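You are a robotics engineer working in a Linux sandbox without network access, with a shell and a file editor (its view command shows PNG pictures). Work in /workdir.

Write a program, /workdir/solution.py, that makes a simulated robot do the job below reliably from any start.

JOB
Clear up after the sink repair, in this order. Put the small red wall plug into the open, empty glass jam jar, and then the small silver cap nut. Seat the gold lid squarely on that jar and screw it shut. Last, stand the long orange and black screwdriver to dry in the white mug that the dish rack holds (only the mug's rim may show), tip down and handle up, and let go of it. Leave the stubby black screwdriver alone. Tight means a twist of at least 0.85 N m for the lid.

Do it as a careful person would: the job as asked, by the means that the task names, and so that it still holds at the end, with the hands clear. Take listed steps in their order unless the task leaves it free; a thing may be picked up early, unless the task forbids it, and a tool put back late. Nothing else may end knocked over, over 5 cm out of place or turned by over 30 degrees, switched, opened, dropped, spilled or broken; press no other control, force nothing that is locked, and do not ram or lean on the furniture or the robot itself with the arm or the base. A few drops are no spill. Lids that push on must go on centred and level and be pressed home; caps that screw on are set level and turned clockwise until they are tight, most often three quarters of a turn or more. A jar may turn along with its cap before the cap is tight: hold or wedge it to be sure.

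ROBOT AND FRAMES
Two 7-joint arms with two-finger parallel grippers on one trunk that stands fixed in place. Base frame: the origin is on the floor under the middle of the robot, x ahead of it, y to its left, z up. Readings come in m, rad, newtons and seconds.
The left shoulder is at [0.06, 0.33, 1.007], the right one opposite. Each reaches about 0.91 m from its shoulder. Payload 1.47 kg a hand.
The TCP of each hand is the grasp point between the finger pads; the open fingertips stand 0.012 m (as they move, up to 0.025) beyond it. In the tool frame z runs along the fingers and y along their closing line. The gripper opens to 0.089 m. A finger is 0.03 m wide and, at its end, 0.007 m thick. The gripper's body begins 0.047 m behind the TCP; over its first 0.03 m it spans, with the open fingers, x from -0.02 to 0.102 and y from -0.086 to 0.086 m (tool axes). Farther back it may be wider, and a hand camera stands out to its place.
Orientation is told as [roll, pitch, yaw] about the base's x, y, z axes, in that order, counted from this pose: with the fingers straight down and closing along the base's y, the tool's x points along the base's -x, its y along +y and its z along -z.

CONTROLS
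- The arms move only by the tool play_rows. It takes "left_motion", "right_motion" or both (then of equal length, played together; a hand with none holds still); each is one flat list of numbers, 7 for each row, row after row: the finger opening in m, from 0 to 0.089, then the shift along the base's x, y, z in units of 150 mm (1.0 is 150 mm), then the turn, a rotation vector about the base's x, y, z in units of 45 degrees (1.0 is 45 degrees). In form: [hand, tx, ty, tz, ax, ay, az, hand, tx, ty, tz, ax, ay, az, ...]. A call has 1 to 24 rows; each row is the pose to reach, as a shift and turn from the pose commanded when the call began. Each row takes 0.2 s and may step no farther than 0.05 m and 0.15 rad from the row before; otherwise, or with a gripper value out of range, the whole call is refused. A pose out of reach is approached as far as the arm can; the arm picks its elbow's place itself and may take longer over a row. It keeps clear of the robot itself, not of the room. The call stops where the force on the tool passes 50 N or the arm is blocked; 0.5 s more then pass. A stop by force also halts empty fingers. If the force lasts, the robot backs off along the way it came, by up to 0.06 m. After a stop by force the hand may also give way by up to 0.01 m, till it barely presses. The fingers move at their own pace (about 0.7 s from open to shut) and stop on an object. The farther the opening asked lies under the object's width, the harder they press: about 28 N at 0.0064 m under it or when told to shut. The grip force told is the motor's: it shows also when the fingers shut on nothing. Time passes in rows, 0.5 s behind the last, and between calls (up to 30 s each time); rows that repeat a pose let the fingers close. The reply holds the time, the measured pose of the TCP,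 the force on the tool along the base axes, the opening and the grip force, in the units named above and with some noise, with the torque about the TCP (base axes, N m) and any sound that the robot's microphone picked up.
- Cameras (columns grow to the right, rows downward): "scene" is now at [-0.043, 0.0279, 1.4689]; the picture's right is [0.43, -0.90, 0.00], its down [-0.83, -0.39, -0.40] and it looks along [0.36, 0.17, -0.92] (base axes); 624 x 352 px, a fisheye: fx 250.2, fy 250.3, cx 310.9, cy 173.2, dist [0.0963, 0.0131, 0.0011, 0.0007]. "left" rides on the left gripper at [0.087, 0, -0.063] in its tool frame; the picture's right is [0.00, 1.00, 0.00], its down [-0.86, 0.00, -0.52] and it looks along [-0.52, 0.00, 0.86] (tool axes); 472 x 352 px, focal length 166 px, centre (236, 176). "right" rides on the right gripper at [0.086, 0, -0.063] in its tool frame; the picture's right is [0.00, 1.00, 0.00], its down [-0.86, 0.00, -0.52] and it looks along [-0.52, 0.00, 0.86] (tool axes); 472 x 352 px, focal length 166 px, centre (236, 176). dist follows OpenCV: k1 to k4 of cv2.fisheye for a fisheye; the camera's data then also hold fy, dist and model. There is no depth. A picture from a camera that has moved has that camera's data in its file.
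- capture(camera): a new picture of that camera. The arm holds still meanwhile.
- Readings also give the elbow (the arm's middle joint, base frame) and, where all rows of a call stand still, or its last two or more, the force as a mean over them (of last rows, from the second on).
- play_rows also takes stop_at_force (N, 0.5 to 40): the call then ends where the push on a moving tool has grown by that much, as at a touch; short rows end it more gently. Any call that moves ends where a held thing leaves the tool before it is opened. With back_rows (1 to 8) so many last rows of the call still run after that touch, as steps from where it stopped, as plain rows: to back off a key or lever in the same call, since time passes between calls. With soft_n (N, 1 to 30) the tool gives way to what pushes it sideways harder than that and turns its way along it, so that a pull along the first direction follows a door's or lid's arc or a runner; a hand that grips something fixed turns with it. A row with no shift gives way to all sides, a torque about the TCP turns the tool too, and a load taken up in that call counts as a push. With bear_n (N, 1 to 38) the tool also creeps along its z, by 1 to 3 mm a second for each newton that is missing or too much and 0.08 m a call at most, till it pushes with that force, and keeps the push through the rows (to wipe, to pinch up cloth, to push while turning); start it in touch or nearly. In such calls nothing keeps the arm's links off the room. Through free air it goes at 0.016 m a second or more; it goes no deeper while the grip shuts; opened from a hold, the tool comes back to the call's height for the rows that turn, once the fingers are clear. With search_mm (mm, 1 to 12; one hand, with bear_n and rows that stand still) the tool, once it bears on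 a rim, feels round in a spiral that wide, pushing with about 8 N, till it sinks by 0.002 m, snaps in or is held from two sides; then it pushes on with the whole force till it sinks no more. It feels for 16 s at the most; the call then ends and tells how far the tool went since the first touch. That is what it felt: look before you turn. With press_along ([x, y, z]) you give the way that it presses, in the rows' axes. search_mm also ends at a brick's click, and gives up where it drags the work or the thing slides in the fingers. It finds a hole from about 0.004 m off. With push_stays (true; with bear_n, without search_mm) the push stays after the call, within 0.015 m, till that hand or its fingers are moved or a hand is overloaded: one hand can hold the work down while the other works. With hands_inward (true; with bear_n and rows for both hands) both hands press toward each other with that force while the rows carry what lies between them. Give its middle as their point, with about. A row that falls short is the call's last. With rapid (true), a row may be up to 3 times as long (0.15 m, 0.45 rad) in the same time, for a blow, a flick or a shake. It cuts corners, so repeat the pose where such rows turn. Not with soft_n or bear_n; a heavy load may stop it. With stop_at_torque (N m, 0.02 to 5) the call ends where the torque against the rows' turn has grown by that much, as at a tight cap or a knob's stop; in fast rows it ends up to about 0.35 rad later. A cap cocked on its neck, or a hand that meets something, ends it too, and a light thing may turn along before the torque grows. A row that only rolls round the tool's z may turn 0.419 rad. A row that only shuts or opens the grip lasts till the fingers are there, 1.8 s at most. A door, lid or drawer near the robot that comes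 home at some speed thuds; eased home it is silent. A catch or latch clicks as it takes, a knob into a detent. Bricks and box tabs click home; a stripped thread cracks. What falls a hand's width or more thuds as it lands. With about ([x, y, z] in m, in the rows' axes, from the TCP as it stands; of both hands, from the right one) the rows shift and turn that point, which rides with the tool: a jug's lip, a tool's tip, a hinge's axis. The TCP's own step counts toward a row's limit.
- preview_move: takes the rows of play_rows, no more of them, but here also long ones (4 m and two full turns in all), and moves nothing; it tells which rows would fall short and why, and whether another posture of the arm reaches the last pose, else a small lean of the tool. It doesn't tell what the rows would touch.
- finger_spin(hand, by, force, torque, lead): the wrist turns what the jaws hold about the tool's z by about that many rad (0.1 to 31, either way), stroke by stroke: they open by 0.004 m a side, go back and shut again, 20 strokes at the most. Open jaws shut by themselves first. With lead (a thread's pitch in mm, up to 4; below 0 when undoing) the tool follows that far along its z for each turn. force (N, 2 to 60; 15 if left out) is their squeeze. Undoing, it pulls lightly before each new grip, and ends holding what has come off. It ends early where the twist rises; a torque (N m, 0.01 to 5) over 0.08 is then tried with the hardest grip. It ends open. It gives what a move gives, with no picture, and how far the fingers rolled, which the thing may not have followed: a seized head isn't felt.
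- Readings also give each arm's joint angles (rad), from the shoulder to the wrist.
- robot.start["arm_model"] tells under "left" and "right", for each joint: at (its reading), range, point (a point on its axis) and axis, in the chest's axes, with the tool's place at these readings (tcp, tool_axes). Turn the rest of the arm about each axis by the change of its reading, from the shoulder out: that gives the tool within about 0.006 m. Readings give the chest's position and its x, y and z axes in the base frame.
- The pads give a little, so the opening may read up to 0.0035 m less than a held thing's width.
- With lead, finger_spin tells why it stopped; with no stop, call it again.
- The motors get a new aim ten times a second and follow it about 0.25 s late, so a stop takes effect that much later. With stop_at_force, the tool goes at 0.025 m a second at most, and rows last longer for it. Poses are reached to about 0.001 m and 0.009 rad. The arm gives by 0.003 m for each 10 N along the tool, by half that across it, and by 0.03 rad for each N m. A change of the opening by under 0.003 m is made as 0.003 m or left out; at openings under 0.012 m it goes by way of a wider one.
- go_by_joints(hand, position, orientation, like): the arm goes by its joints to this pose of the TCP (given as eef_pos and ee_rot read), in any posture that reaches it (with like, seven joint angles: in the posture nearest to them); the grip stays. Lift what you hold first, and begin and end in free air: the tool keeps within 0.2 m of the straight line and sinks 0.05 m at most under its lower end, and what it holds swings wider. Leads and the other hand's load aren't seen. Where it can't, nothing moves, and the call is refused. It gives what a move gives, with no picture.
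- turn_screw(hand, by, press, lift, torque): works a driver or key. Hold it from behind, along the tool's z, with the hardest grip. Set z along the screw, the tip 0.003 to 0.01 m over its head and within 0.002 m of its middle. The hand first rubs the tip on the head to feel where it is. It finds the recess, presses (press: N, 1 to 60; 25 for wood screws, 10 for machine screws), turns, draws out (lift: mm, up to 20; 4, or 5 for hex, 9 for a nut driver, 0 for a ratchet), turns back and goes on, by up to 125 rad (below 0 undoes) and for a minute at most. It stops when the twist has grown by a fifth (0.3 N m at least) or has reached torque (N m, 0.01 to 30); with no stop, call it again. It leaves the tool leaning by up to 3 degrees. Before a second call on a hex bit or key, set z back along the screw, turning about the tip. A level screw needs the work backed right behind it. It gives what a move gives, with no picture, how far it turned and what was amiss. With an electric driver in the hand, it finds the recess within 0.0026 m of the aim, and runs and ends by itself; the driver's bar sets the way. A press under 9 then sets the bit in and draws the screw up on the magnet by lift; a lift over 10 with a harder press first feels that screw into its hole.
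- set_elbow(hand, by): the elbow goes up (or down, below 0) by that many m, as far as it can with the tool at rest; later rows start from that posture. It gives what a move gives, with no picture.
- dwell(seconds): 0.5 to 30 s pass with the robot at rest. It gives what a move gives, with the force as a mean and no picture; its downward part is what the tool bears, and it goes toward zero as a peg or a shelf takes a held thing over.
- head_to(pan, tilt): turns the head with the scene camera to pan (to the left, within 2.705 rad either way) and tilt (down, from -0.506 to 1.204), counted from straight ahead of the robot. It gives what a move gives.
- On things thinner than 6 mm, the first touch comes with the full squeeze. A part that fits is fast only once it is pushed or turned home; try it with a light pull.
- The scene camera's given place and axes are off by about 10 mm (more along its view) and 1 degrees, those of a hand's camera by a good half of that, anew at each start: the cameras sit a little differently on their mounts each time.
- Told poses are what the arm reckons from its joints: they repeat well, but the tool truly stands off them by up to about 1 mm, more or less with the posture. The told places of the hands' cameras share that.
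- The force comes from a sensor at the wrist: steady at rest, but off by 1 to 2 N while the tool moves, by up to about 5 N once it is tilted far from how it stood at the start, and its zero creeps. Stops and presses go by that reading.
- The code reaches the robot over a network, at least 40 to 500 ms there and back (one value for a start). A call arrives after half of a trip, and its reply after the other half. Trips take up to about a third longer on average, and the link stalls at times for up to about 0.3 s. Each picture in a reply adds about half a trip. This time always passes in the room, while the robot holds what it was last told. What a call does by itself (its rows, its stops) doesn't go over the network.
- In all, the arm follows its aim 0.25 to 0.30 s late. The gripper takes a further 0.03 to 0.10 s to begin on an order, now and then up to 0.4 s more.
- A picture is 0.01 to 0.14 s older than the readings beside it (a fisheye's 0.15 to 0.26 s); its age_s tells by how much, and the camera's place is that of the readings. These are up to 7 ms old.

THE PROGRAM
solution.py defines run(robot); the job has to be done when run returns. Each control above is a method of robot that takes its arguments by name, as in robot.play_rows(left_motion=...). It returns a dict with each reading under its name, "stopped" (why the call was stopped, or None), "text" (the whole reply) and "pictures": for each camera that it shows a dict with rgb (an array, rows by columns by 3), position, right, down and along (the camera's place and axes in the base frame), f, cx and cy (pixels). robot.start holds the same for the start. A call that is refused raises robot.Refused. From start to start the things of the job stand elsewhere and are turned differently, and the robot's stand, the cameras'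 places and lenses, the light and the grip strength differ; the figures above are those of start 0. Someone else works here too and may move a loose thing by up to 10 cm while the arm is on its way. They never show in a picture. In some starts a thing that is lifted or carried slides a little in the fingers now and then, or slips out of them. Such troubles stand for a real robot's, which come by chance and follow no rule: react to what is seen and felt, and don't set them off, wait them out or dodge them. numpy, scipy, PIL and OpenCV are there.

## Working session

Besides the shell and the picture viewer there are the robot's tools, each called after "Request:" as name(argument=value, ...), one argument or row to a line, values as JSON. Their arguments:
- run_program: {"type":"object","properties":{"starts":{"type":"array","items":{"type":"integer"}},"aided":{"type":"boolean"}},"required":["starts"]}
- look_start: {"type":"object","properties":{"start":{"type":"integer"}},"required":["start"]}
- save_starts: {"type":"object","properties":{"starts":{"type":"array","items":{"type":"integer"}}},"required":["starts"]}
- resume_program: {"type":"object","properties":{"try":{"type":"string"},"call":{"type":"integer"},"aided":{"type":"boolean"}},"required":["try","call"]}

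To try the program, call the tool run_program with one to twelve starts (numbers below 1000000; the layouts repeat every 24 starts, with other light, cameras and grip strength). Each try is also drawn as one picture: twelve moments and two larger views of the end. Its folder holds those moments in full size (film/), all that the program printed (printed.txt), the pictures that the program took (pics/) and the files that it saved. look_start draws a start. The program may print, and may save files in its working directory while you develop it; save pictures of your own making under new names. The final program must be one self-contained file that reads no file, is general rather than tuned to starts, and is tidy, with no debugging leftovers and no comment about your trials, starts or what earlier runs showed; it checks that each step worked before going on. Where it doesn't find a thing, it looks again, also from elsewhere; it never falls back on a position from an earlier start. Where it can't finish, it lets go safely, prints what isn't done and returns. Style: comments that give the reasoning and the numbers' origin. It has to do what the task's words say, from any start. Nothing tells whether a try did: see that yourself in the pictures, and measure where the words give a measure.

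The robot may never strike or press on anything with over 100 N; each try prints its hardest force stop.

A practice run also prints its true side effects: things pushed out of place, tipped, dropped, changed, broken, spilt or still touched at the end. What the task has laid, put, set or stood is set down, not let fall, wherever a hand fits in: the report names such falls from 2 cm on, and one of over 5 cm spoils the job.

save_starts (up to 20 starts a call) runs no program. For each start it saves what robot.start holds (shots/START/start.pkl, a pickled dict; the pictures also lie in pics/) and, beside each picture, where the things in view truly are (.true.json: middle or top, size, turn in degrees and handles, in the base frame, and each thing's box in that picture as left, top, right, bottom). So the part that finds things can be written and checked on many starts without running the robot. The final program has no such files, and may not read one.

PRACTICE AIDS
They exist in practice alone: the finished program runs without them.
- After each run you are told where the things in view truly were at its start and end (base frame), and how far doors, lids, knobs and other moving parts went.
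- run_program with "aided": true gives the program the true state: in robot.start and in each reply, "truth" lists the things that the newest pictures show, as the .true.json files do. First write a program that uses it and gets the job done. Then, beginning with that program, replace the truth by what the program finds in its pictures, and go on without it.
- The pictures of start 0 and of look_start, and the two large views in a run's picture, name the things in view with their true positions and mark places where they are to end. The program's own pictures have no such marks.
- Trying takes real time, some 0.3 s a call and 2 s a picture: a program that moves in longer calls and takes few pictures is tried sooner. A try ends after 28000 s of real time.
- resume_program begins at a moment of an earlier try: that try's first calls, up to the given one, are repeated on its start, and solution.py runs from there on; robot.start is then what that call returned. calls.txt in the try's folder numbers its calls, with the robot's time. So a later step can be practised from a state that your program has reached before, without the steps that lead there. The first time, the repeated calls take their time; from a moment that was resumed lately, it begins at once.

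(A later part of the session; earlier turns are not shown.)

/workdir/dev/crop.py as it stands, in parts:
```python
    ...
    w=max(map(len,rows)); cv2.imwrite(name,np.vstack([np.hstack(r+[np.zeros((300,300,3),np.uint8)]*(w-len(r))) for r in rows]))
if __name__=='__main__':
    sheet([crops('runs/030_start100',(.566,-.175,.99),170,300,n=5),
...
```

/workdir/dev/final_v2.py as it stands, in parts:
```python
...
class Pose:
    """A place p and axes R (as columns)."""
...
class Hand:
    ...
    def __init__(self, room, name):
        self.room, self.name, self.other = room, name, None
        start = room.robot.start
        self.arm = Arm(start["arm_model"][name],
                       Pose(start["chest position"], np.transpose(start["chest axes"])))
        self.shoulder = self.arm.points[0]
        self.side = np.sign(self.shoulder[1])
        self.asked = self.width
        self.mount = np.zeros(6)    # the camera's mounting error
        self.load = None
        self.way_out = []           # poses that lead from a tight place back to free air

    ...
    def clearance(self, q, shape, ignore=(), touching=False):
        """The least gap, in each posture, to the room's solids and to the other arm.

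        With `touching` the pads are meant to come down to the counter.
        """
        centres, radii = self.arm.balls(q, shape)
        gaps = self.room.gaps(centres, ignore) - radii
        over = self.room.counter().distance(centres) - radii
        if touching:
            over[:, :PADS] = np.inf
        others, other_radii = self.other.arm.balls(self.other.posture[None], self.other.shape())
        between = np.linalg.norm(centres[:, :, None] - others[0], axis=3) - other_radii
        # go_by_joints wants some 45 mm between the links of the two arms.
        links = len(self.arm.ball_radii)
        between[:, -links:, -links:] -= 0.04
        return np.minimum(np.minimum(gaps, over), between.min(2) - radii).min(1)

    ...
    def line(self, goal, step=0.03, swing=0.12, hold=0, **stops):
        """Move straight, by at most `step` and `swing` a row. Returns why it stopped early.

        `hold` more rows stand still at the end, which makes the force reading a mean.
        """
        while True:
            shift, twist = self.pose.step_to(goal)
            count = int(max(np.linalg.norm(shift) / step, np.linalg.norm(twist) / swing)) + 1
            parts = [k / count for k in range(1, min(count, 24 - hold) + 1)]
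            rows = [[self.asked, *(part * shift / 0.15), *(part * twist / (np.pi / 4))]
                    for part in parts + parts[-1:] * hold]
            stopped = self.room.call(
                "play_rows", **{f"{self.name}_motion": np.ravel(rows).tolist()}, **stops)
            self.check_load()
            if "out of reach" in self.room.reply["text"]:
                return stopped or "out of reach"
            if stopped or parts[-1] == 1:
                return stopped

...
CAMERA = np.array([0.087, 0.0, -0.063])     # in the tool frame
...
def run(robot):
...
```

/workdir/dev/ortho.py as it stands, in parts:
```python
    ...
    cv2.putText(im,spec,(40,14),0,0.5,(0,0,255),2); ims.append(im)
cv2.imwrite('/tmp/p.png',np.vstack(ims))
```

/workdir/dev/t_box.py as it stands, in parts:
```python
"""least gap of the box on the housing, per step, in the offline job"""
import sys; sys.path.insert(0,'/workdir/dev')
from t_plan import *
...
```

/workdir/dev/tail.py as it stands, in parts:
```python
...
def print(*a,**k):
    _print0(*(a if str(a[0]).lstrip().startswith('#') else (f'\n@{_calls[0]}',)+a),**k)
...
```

View /workdir/runs/035_start107/film.png

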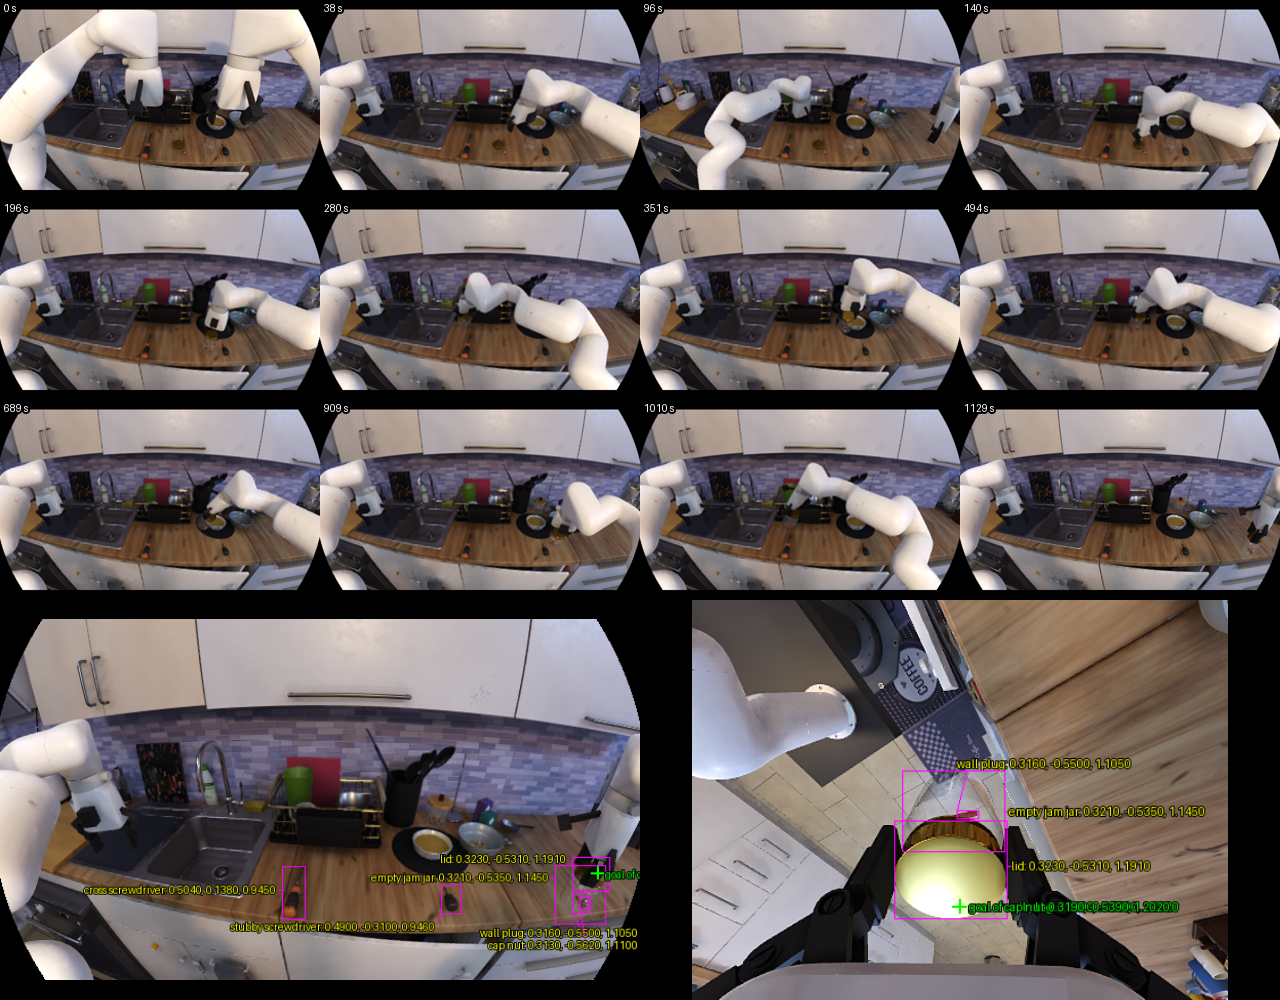

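```bash
cd /workdir; cat > dev/tp.py <<'EOF'
import sys,json,glob; sys.path.insert(0,'/workdir/dev')
from final_v2 import *
np.set_printoptions(precision=3,suppress=True)
C=np.array([[0,1,0],[-0.857,0,-0.515],[-0.515,0,0.857]]).T
def tool(f):
    c=json.load(open(f)); A=np.array([c['right'],c['down'],c['along']]).T; R=A@C.T
    return Pose(np.array(c['position'])-R@CAMERA,R)
def sheet(run,nums,out='/tmp/p.png'):
    ims=[]
    for n in nums:
        f=glob.glob(f'/workdir/runs/{run}/pics/{n:03d}_*.png')[0]; P=tool(f[:-4]+'.json'); print(f.split('/')[-1],P.p,'z',P.R[:,2],'x',P.R[:,0])
        im=cv2.imread(f); cv2.putText(im,run[-3:]+' '+f.split('/')[-1][:-4],(4,14),0,0.5,(0,255,255),1); ims.append(im)
    while len(ims)%3: ims.append(ims[0]*0)
    cv2.imwrite(out,np.vstack([np.hstack(ims[i:i+3]) for i in range(0,len(ims),3)]))
if __name__=='__main__': sheet(sys.argv[1],[int(a) for a in sys.argv[2].split(',')],*sys.argv[3:])
EOF
python3 dev/tp.py 035_start107 45,52,56,112,121,130; ls runs/035_start114/pics | grep png | tr '\n' ' '; echo; sed -n '255,300p' runs/035_start114/calls.txt | tr '\n' ';' | sed 's/play_rows/pr/g;s/go_by_joints/GO/g'
```

```text
045_left.png [0.622 0.08  1.041] z [ 0.125  0.081 -0.989] x [-0.834 -0.53  -0.149]
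052_left.png [0.617 0.091 1.043] z [ 0.181 -0.01  -0.983] x [-0.862 -0.483 -0.154]
056_left.png [0.624 0.08  1.042] z [ 0.116  0.098 -0.988] x [-0.778 -0.61  -0.151]
112_right.png [ 0.518 -0.04   1.036] z [-0.001  0.004 -1.   ] x [ 1.     0.001 -0.001]
121_right.png [ 0.43  -0.176  1.1  ] z [ 0.003 -0.005 -1.   ] x [ 0.866 -0.499  0.005]
130_right.png [ 0.431 -0.177  1.099] z [-0.002 -0.003 -1.   ] x [ 0.867 -0.498  0.   ]
000_left.png 000_right.png 000_scene.png 004_left.png 006_left.png 009_left.png 011_left.png 014_left.png 017_left.png 022_left.png 024_left.png 028_right.png 031_right.png 033_right.png 036_right.png 038_right.png 041_right.png 045_right.png 055_right.png 059_right.png 067_right.png 072_right.png 084_right.png 091_left.png 097_right.png 104_left.png 109_right.png 112_right.png 114_right.png 116_right.png 119_right.png 121_right.png 123_right.png 128_left.png 132_right.png 134_right.png 136_right.png 139_right.png 146_left.png 151_right.png 157_left.png 162_right.png 165_right.png 167_right.png 169_right.png 171_right.png 174_right.png 176_right.png 180_left.png 184_right.png 186_right.png 188_right.png 190_right.png 197_left.png 203_right.png 209_left.png 214_right.png 216_right.png 218_right.png 220_right.png 223_right.png 225_right.png 227_right.png 231_left.png 235_right.png 240_right.png 244_right.png 247_right.png 249_right.png 251_right.png 253_right.png 255_right.png 257_right.png 259_right.png 262_right.png 264_right.png 266_right.png 268_right.png 274_left.png 278_right.png 284_left.png 289_right.png 292_right.png 294_right.png 296_right.png 299_right.png 301_right.png 306_right.png 310_right.png 312_right.png 315_right.png 317_right.png 319_right.png 321_right.png 323_right.png 325_right.png 327_right.png 332_left.png 334_left.png 336_left.png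 340_right.png 348_left.png 353_right.png 355_right.png 357_right.png 359_right.png 361_right.png 364_right.png 366_right.png 370_left.png 373_right.png 375_right.png 377_right.png 379_right.png 385_left.png 390_right.png 396_left.png 
255 673.1 s capture;256 675.6 s GO;257 676.0 s capture;258 681.1 s GO;259 687.8 s GO;260 692.5 s GO;261 694.0 s pr;262 694.4 s capture;263 698.0 s GO;264 700.0 s GO;265 701.6 s pr;266 702.1 s capture;267 707.1 s GO;268 707.5 s capture;269 712.0 s GO;270 712.3 s capture;271 718.1 s GO;272 718.6 s capture;273 722.5 s GO;274 722.9 s capture;275 726.6 s GO;276 727.0 s capture;277 729.7 s GO;278 730.2 s capture;279 735.6 s GO;280 736.0 s capture;281 742.9 s GO;282 743.3 s capture;283 749.0 s GO;284 753.4 s GO;285 755.0 s pr;286 755.4 s capture;287 758.6 s GO;288 759.1 s capture;289 763.1 s GO;290 763.5 s capture;291 768.6 s GO;292 770.2 s GO;293 776.1 s GO;294 776.6 s capture;295 784.0 s GO;296 789.5 s GO;297 791.1 s GO;298 793.8 s GO;299 798.0 s GO;300 800.4 s pr;
```

View /tmp/p.png

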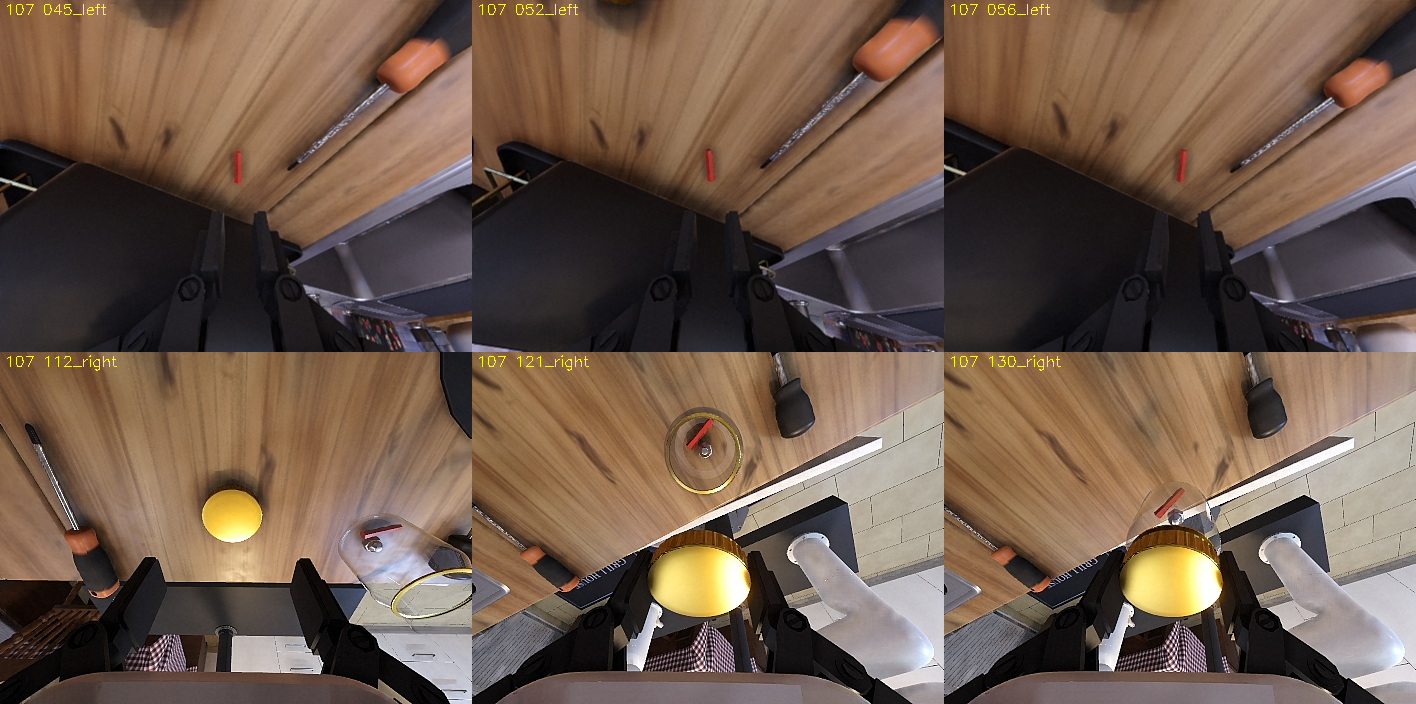

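View /workdir/runs/035_start114/film.png

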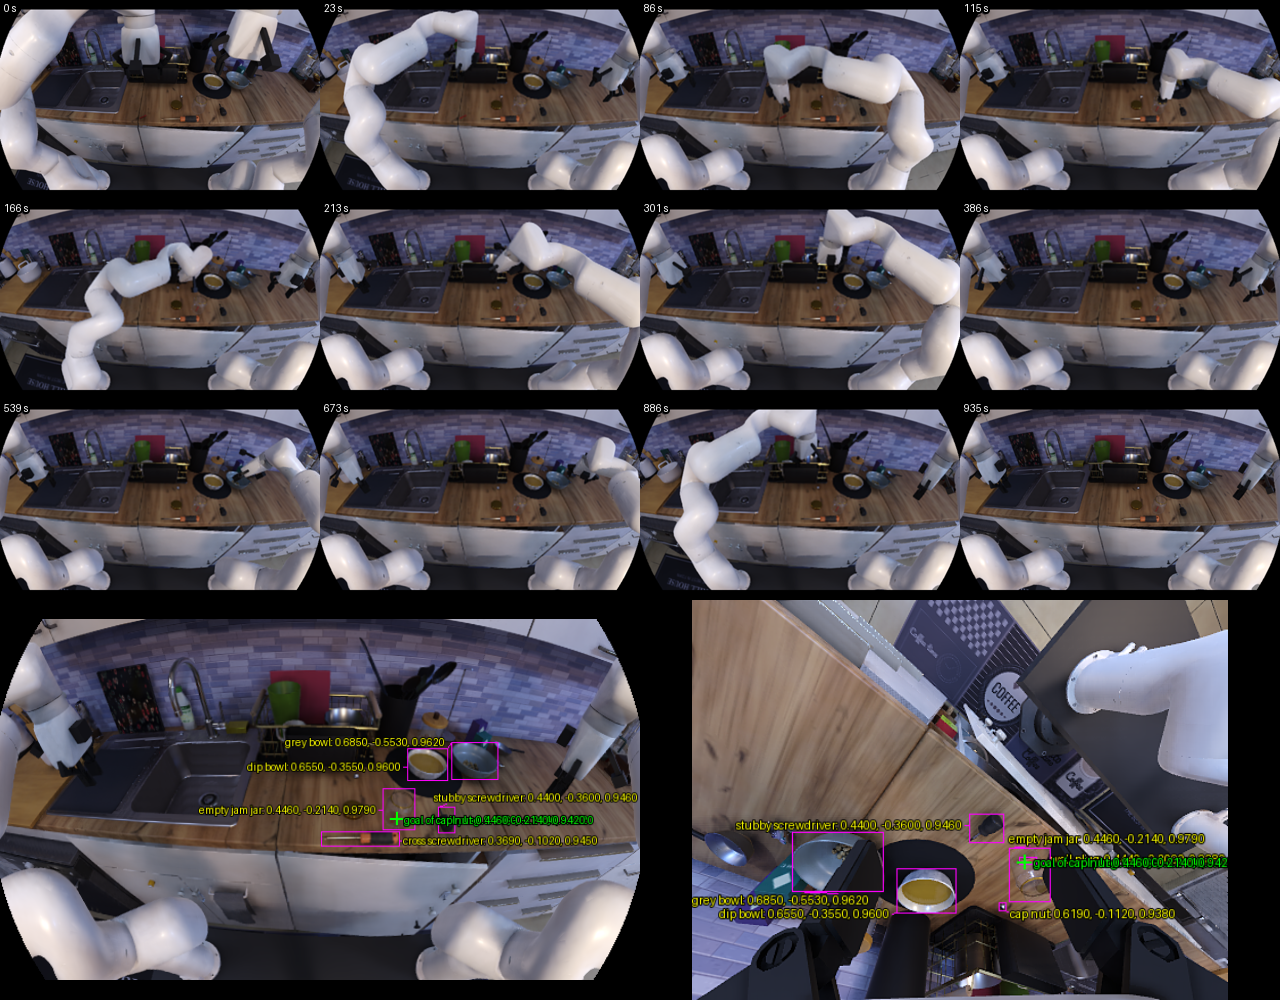

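```bash
cd /workdir; cat dev/calls.py; cat dev/tail.py; sed -n '290,351p' runs/035_start114/calls.txt | tr '\n' ';' | sed 's/play_rows/pr/g;s/go_by_joints/GO/g'; echo; python3 dev/tp.py 035_start114 84,91,104,325,327,332,334,336,340
```

```text
import pickle,sys,numpy as np
np.set_printoptions(precision=4,suppress=True,linewidth=220)
C=pickle.load(open(sys.argv[1]+'/calls.pkl','rb')); a,b=int(sys.argv[2]),int(sys.argv[3])
for n,c,k,r in C:
    if a<=n<=b:
        hs=[k['hand']] if 'hand' in k else [h for h in('left','right') if h+'_motion' in k] or ['left']
        for h in hs:
            ex={x:y for x,y in k.items() if 'motion' not in x and x not in('hand','position','orientation','like')}
            m=k.get(h+'_motion'); 
            print(n,'%.0fs'%r['time'],c[:4],h[0],(len(m)//7,round(m[-7],4)) if m else '',ex or '',np.array(r[h+'_eef_pos']),np.round(r[h+'_ee_rot'],2),'F',np.round(r[h+'_force'],1),'M',np.round(r[h+'_moment'],2),'w',r[h+'_grip_width'],r[h+'_finger_force'],(r['stopped'] or '')[:25])


# ======== development logging only
import pickle, time as _time
np.set_printoptions(precision=3, suppress=True, linewidth=200)
_LOG=[]; _CALLS=[]; _STATE={}; _TRUE={}; _N={'plug':'wall plug','nut':'cap nut','lid':'lid','jar':'empty jam jar','driver':'cross screwdriver','stubby':'stubby screwdriver'}
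_calls=[0]; _rooms=[]
_look0,_call0,_run0,_init0=Hand.look,Room.call,run,Room.__init__
def _snap(s):
    return dict(top=s.top,mug=s.mug,things={k:tuple(t) for k,t in s.things.items()},loose=set(s.loose),closed=s.stencils['jar'] is LID_ON_JAR,dropped=dict(s.dropped),
        hands={h.name:(h.mount,h.asked,h.load and (h.load.name,h.load.pose.p,h.load.pose.R,h.load.width)) for h in (s.left,s.right)},
        start={k:s.robot.start[k] for k in('arm_model','chest position','chest axes')})
def _restore(robot,st,n):
    robot.start.update(st['start']); s=Room(robot); s.top,s.mug,s.loose,s.surveyed=st['top'],st['mug'],st['loose'],True
    s.things={k:Sight(*t) for k,t in st['things'].items()}; _calls[0]=n; s.dropped=st.get('dropped',{})
    if st.get('closed'): s.stencils['jar']=LID_ON_JAR
    for h in (s.left,s.right):
        h.mount,h.asked,l=st['hands'][h.name]; h.load=l and Load(l[0],Pose(l[1],l[2]),l[3],GRASPS[l[0]])
    return s
def _init(s,robot):
    _init0(s,robot); _rooms.append(s)
    cap=robot.capture
    class W:
        def __getattr__(w,k): return getattr(robot,k)
        def capture(w,camera):
            r=cap(camera=camera); _calls[0]+=1; s._cap=r; return r
    s.robot=W()
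def _look(s,*a):
    import sys
    v=_look0(s,*a); r=s.room._cap; tag=sys._getframe(1).f_code.co_name
    if tag=='look_from': tag=sys._getframe(2).f_code.co_name
    if tag=='look_down': tag=sys._getframe(3).f_code.co_name
    _LOG.append((tag,s.name,r['pictures'][s.name],r.get('truth'),s.pose.p,s.pose.R,s.width,s.mount,s.room.top,_calls[0],s.load and (s.load.name,s.load.pose.p,s.load.pose.R),s.room.mug,{k:tuple(t) for k,t in s.room.things.items()}))
    for t in r.get('truth') or []:
        n=t['name']
        if n not in _N.values(): continue
        o=_TRUE.get(n); c=np.array(t['centre'])
        if s.load and n==_N[s.load.name]:
            own=s.load.pose.to_base(0.058*X if s.load.name=='driver' else 0*X)
            print(f'#{_calls[0]} held {n[-6:]}',((s.pose.to_local(c)-own)*1000).round(0),'tilt',t['tilt'],'w',s.width)
        elif o is not None and (np.linalg.norm(c-o['centre'])>0.004 or (n not in('wall plug','cap nut') and (abs((t['yaw']-o['yaw']+180)%360-180)>2 or abs(t['tilt']-o['tilt'])>1))):
            print(f'#{_calls[0]} true {n[-6:]}',o['centre'],'->',t['centre'],'yaw',t['yaw'],'tilt',t['tilt'])
        _TRUE[n]=t
    return v
def _call(s,c,**k):
    try: st=_call0(s,c,**k)
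    except Trouble:
        print(f'   #{_calls[0]} refused',{a:np.round(b,3).tolist() if a!='hand' else b for a,b in k.items() if 'motion' not in a},'from',s.reply.get(k.get('hand','left')+'_joint angles')); raise
    _calls[0]+=1
    _CALLS.append((_calls[0],c,k,{a:b for a,b in s.reply.items() if a not in('pictures','truth')})); _STATE[_calls[0]]=_snap(s)
    if c=='go_by_joints':
        d=np.abs(np.array(s.reply[k['hand']+'_joint angles'])-k['like']).max()
        if d>0.15: print(f'   #{_calls[0]} posture off {d:.2f}',np.array(k['like']))
    ex=[l for l in s.reply['text'].split('\n') if not l.startswith(('left_','right_','chest','head pan','time','left joints','right joints','stopped'))]
    if (st and 'stop_at_force' not in k) or ex: print(f'   #{_calls[0]} {c}',st,ex)
    return st
Hand.look,Room.call,Room.__init__=_look,_call,_init
_feel0,_near0,_print0=Hand.feel,Stencil.near,print
def _feel(s,*a,**k):
    import sys
    r=_feel0(s,*a,**k); _print0(f'  ~{sys._getframe(1).f_code.co_name}',None if r is None else round(r*1000,1),end=''); return r
Hand.feel=_feel
def print(*a,**k):
    _print0(*(a if str(a[0]).lstrip().startswith('#') else (f'\n@{_calls[0]}',)+a),**k)
_twist0=twist_lid
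def twist_lid(hand,*a):
    n=len(_CALLS); r=_twist0(hand,*a); z=0; o=[]
    for c in _CALLS[n:]:
        m=c[3][hand.name+'_moment'][2]
        if 'bear_n' in c[2]: o.append(f'{m-z:.2f}'.lstrip('0'))
        elif c[3][hand.name+'_finger_force']<5:
            z=m
            if o and o[-1]!='|': o.append('|')
    print('grip',hand.other.reading('finger_force'),*o); return r
def run(robot):
    import sys,traceback
    out=sys.stdout; sys.stdout=open('out.txt','w')
    try: _run0(robot)
    except Exception: traceback.print_exc(file=sys.stdout); print('CRASH',file=out)
    finally:
        print('cpu',round(_time.process_time())); sys.stdout.close(); sys.stdout=out
        pickle.dump(_LOG,open('log.pkl','wb')); pickle.dump(_CALLS,open('calls.pkl','wb')); pickle.dump(_STATE,open('state.pkl','wb'))
290 763.5 s capture;291 768.6 s GO;292 770.2 s GO;293 776.1 s GO;294 776.6 s capture;295 784.0 s GO;296 789.5 s GO;297 791.1 s GO;298 793.8 s GO;299 798.0 s GO;300 800.4 s pr;301 800.7 s capture;302 804.9 s GO;303 807.7 s GO;304 809.4 s GO;305 814.0 s GO;306 814.4 s capture;307 819.9 s GO;308 820.3 s capture;309 824.0 s GO;310 824.4 s capture;311 829.4 s GO;312 829.8 s capture;313 835.1 s GO;314 835.6 s capture;315 839.9 s GO;316 840.4 s capture;317 844.9 s GO;318 845.3 s capture;319 848.8 s GO;320 853.7 s GO;321 855.3 s pr;322 855.7 s capture;323 860.9 s GO;324 863.5 s GO;325 864.0 s capture;326 867.4 s GO;327 867.8 s capture;328 870.9 s GO;329 871.3 s capture;330 875.8 s GO;331 876.2 s capture;332 882.1 s GO;333 886.4 s GO;334 888.0 s GO;335 889.7 s pr;336 890.1 s capture;337 894.8 s GO;338 896.9 s GO;339 899.9 s GO;340 904.2 s GO;341 904.6 s capture;342 911.1 s GO;343 915.6 s GO;344 918.2 s GO;345 920.2 s GO;346 922.2 s pr;347 922.6 s capture;348 927.1 s GO;349 928.5 s GO;350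 931.4 s GO;351 934.7 s GO;
084_right.png [ 0.5   -0.149  1.153] z [ 0.415  0.238 -0.878] x [0.761 0.437 0.479]
091_left.png [ 0.577 -0.128  1.036] z [ 0.435  0.161 -0.886] x [-0.832 -0.303 -0.464]
104_left.png [ 0.576 -0.128  1.036] z [ 0.438  0.158 -0.885] x [-0.833 -0.3   -0.465]
325_right.png [ 0.367 -0.039  1.152] z [ 0.412 -0.239 -0.879] x [ 0.761 -0.439  0.476]
327_right.png [ 0.407 -0.59   1.153] z [-0.001  0.474 -0.88 ] x [0.001 0.88  0.474]
332_left.png [0.487 0.121 1.153] z [ 0.417 -0.238 -0.877] x [ 0.761 -0.437  0.48 ]
334_left.png [0.384 0.139 1.153] z [ 0.24  -0.416 -0.877] x [ 0.438 -0.76   0.48 ]
336_left.png [ 0.447 -0.129  1.153] z [ 0.412 -0.238 -0.879] x [ 0.76  -0.443  0.476]
340_right.png [ 0.526 -0.137  1.153] z [ 0.415  0.239 -0.878] x [0.762 0.435 0.479]
```

View /tmp/p.png

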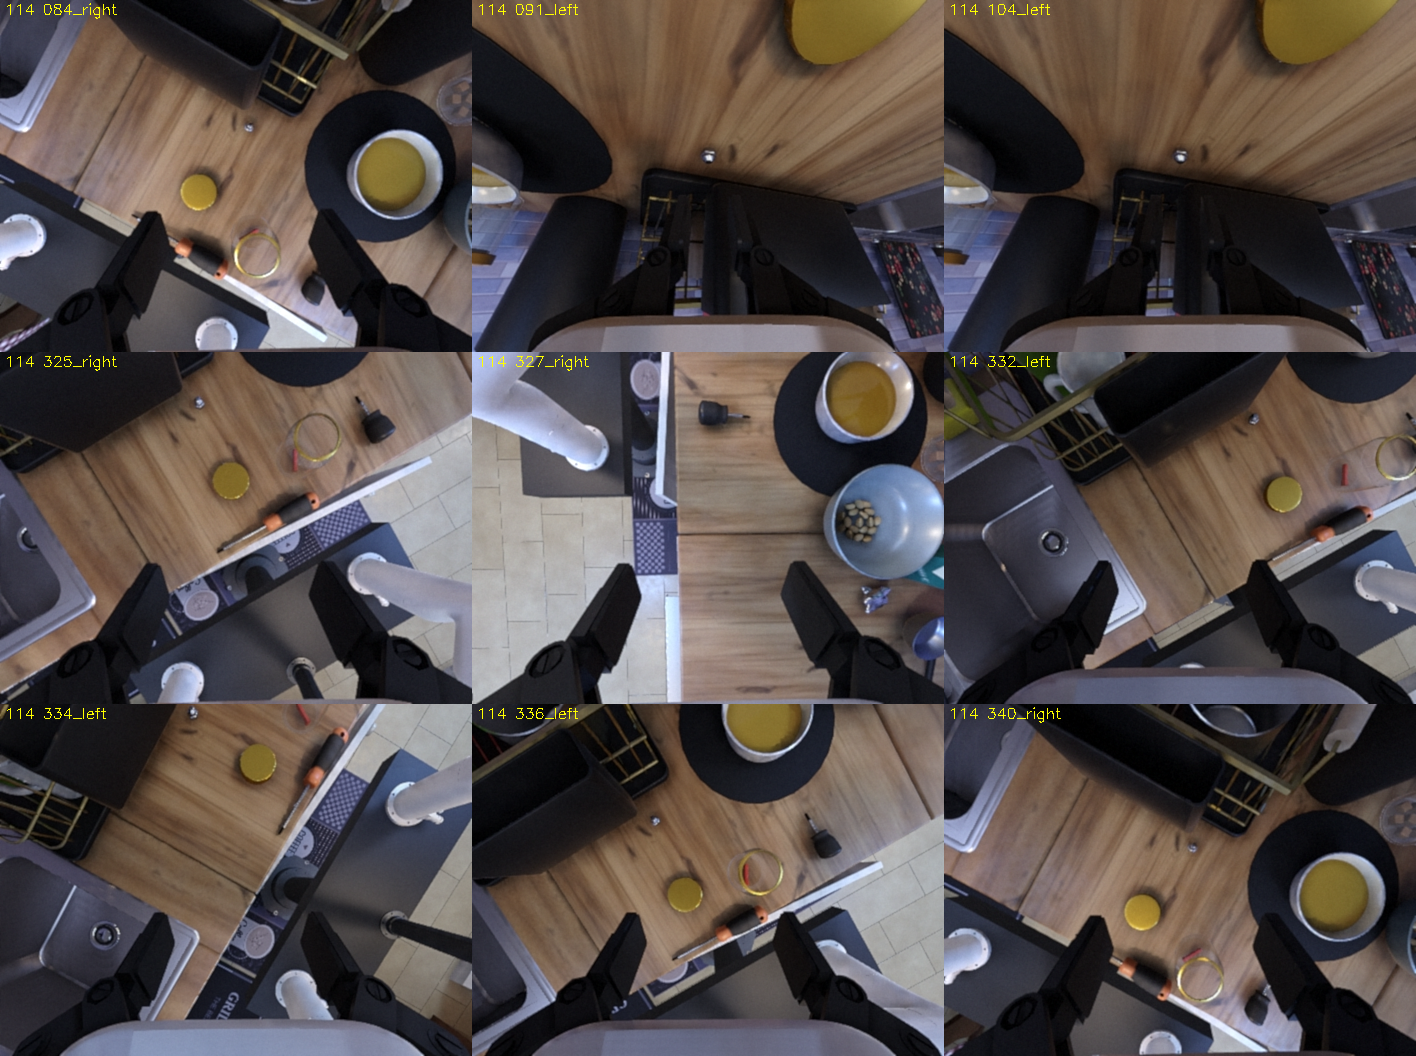

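```bash
cd /workdir; cat runs/02[1-9]*/out.txt 2>/dev/null | grep -o "~lower_lid [-0-9.None]*" | awk '{print $2}' | sort -n | tr '\n' ' '; echo; cat runs/02[1-9]*/out.txt | grep -o "~lid_is_seated [-0-9.None]*" | awk '{print $2}' | sort -n | tr '\n' ' '; echo;  cat runs/02[1-9]*/out.txt | grep -o "~lay_down [-0-9.None]*" | awk '{print $2}' | sort -n | tr '\n' ' '; echo; cat runs/02[1-9]*/out.txt | grep -o "~take [-0-9.None]*" | awk '{print $2}' | sort -n | uniq -c | awk '{printf "%s x%s ",$2,$1}'; echo; python3 dev/tp.py 035_start114 274,284,348,385,396,091 /tmp/q.png; python3 - <<'EOF'
import cv2,numpy as np
ims=[]
for f in ('035_start114/pics/332_left','035_start114/pics/091_left','035_start114/pics/325_right','035_start114/pics/334_left'):
    im=cv2.imread(f'/workdir/runs/{f}.png'); im=(255*(im/255.)**0.5).astype(np.uint8); im=cv2.resize(im,None,fx=2,fy=2,interpolation=cv2.INTER_CUBIC); ims.append(im)
cv2.imwrite('/tmp/p.png',np.vstack([np.hstack(ims[:2]),np.hstack(ims[2:])]))
EOF
```

```text
-10.2 -10.1 -10.1 -10.0 -9.9 -9.9 -9.9 -9.8 -9.8 -9.7 -9.6 -9.5 -9.4 -9.4 -9.4 -9.4 -9.3 -9.3 0.0 0.3 0.3 0.3 0.3 0.4 0.4 0.4 0.4 0.4 0.5 0.5 0.5 0.5 0.5 0.6 0.6 0.6 0.6 0.6 0.7 0.7 0.8 0.8 0.8 0.9 1.8 4.1 
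0.0 0.1 0.1 0.2 0.2 0.2 0.3 0.3 0.3 0.4 0.4 0.4 0.4 0.5 0.5 0.5 0.5 0.5 0.5 0.5 0.5 0.5 0.6 0.6 0.6 0.6 0.7 0.7 
-1.5 -1.4 -1.3 -0.8 -0.1 0.0 0.0 0.0 0.0 0.1 0.1 0.1 0.1 0.1 0.2 0.2 0.2 0.4 0.4 0.5 0.6 0.7 0.8 1.1 
-11.8 x1 -2.2 x1 -2.0 x1 -1.8 x1 -1.7 x2 -1.6 x4 -1.5 x4 -1.4 x5 -1.3 x1 -1.2 x1 -1.1 x3 -1.0 x3 -0.9 x4 -0.8 x4 -0.7 x3 -0.6 x2 -0.5 x5 -0.4 x4 -0.3 x11 -0.2 x11 -0.1 x14 -0.0 x12 0.0 x8 0.1 x15 0.2 x16 0.3 x10 0.4 x5 0.5 x3 0.6 x6 0.7 x2 0.8 x1 1.0 x4 1.1 x1 1.2 x2 1.3 x1 2.1 x1 
274_left.png [ 0.576 -0.128  1.036] z [ 0.434  0.157 -0.887] x [-0.833 -0.305 -0.462]
284_left.png [ 0.571 -0.117  1.038] z [ 0.467  0.067 -0.882] x [-0.833 -0.3   -0.464]
348_left.png [ 0.576 -0.128  1.036] z [ 0.437  0.16  -0.885] x [-0.832 -0.303 -0.465]
385_left.png [ 0.577 -0.128  1.036] z [ 0.435  0.16  -0.886] x [-0.832 -0.304 -0.464]
396_left.png [ 0.578 -0.128  1.036] z [ 0.433  0.158 -0.887] x [-0.834 -0.303 -0.461]
091_left.png [ 0.577 -0.128  1.036] z [ 0.435  0.161 -0.886] x [-0.832 -0.303 -0.464]
```

View /tmp/p.png

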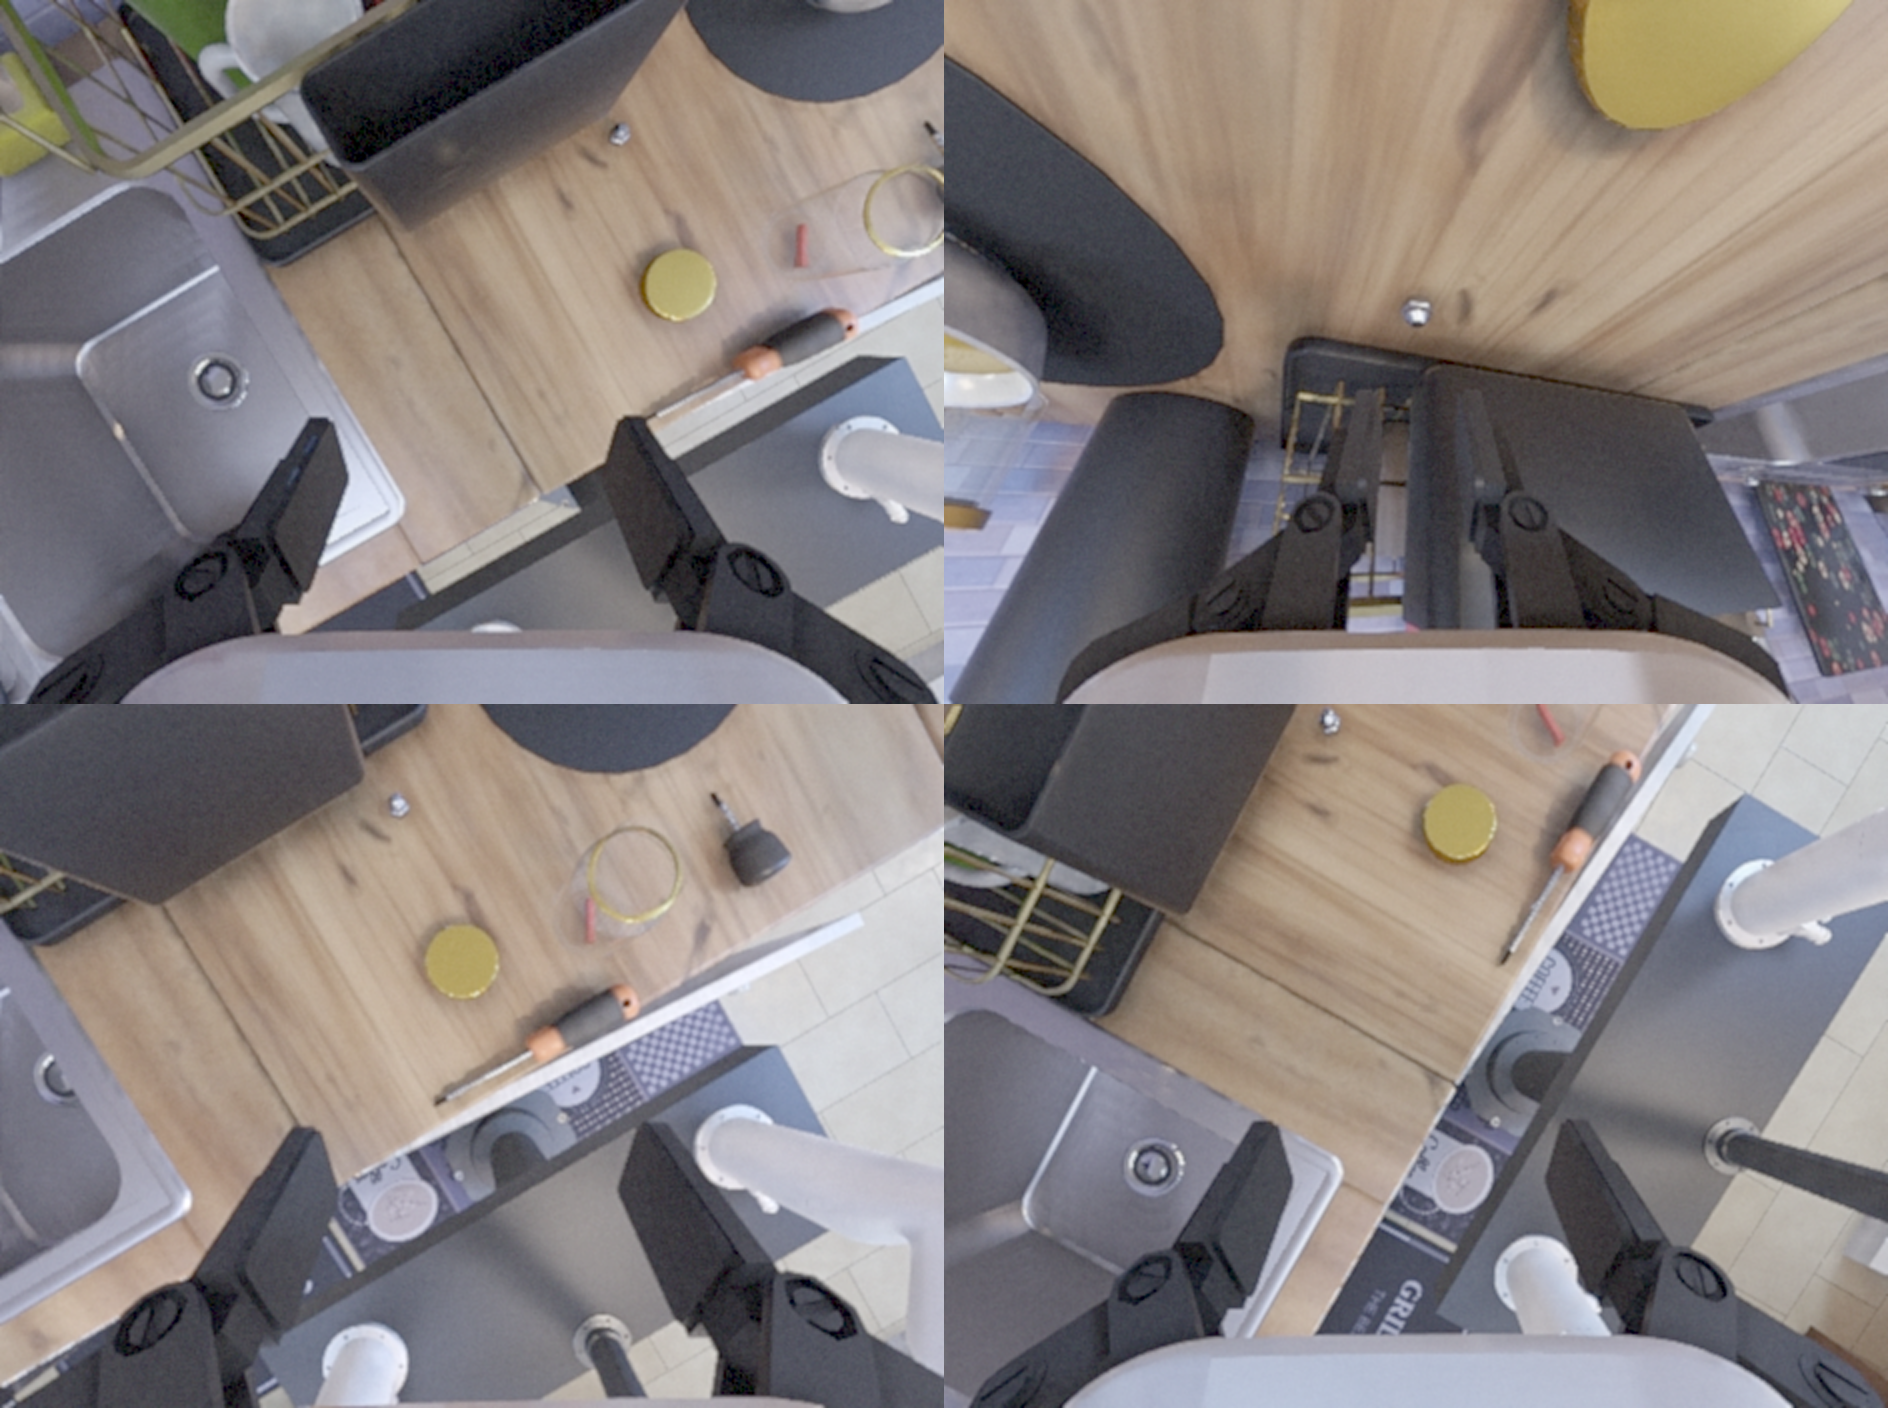

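```bash
cd /workdir; ls; ls dev dev/src; wc -l dev/src/*; md5sum solution.py; ls runs | tail -20
```

```text
__pycache__
dev
pics
runs
shots
solution.py
start0
dev:
build.sh
cal0.py
calls.py
crop.py
ed.py
fake.py
final_v1.py
final_v2.py
grips.py
kin.py
lay.py
layouts.pkl
layouts2.pkl
lib0.py
lib1.py
load.py
mkres.py
mont.py
ortho.py
pics.py
planall.sh
src
src_025
src_old1
src_v1
src_v2
st.py
stubs.py
sum.sh
t_box.py
t_cal.py
t_col.py
t_col2.py
t_cover.py
t_det.py
t_false.py
t_find.py
t_held.py
t_in.py
t_in2.py
t_jar.py
t_len.py
t_len2.py
t_plan.py
t_route.py
t_stand.py
tail.py
tp.py
twist.py
widths.py
x1.py
x2.py
x_put.py
x_survey.py

dev/src:
p0_head.py
p1_motion.py
p2_view.py
p3_find.py
p4_room.py
p5_job.py
  112 dev/src/p0_head.py
  401 dev/src/p1_motion.py
  161 dev/src/p2_view.py
  175 dev/src/p3_find.py
  242 dev/src/p4_room.py
  611 dev/src/p5_job.py
 1702 total
abdb0b15c572b2a16b64824240e57487  solution.py
030_start109
030_start110
030_start111
031_start107
032_start107
033_start107
034_start112
034_start113
034_start114
034_start115
034_start116
034_start117
034_start118
034_start119
034_start120
034_start121
034_start122
034_start123
035_start107
035_start114
```

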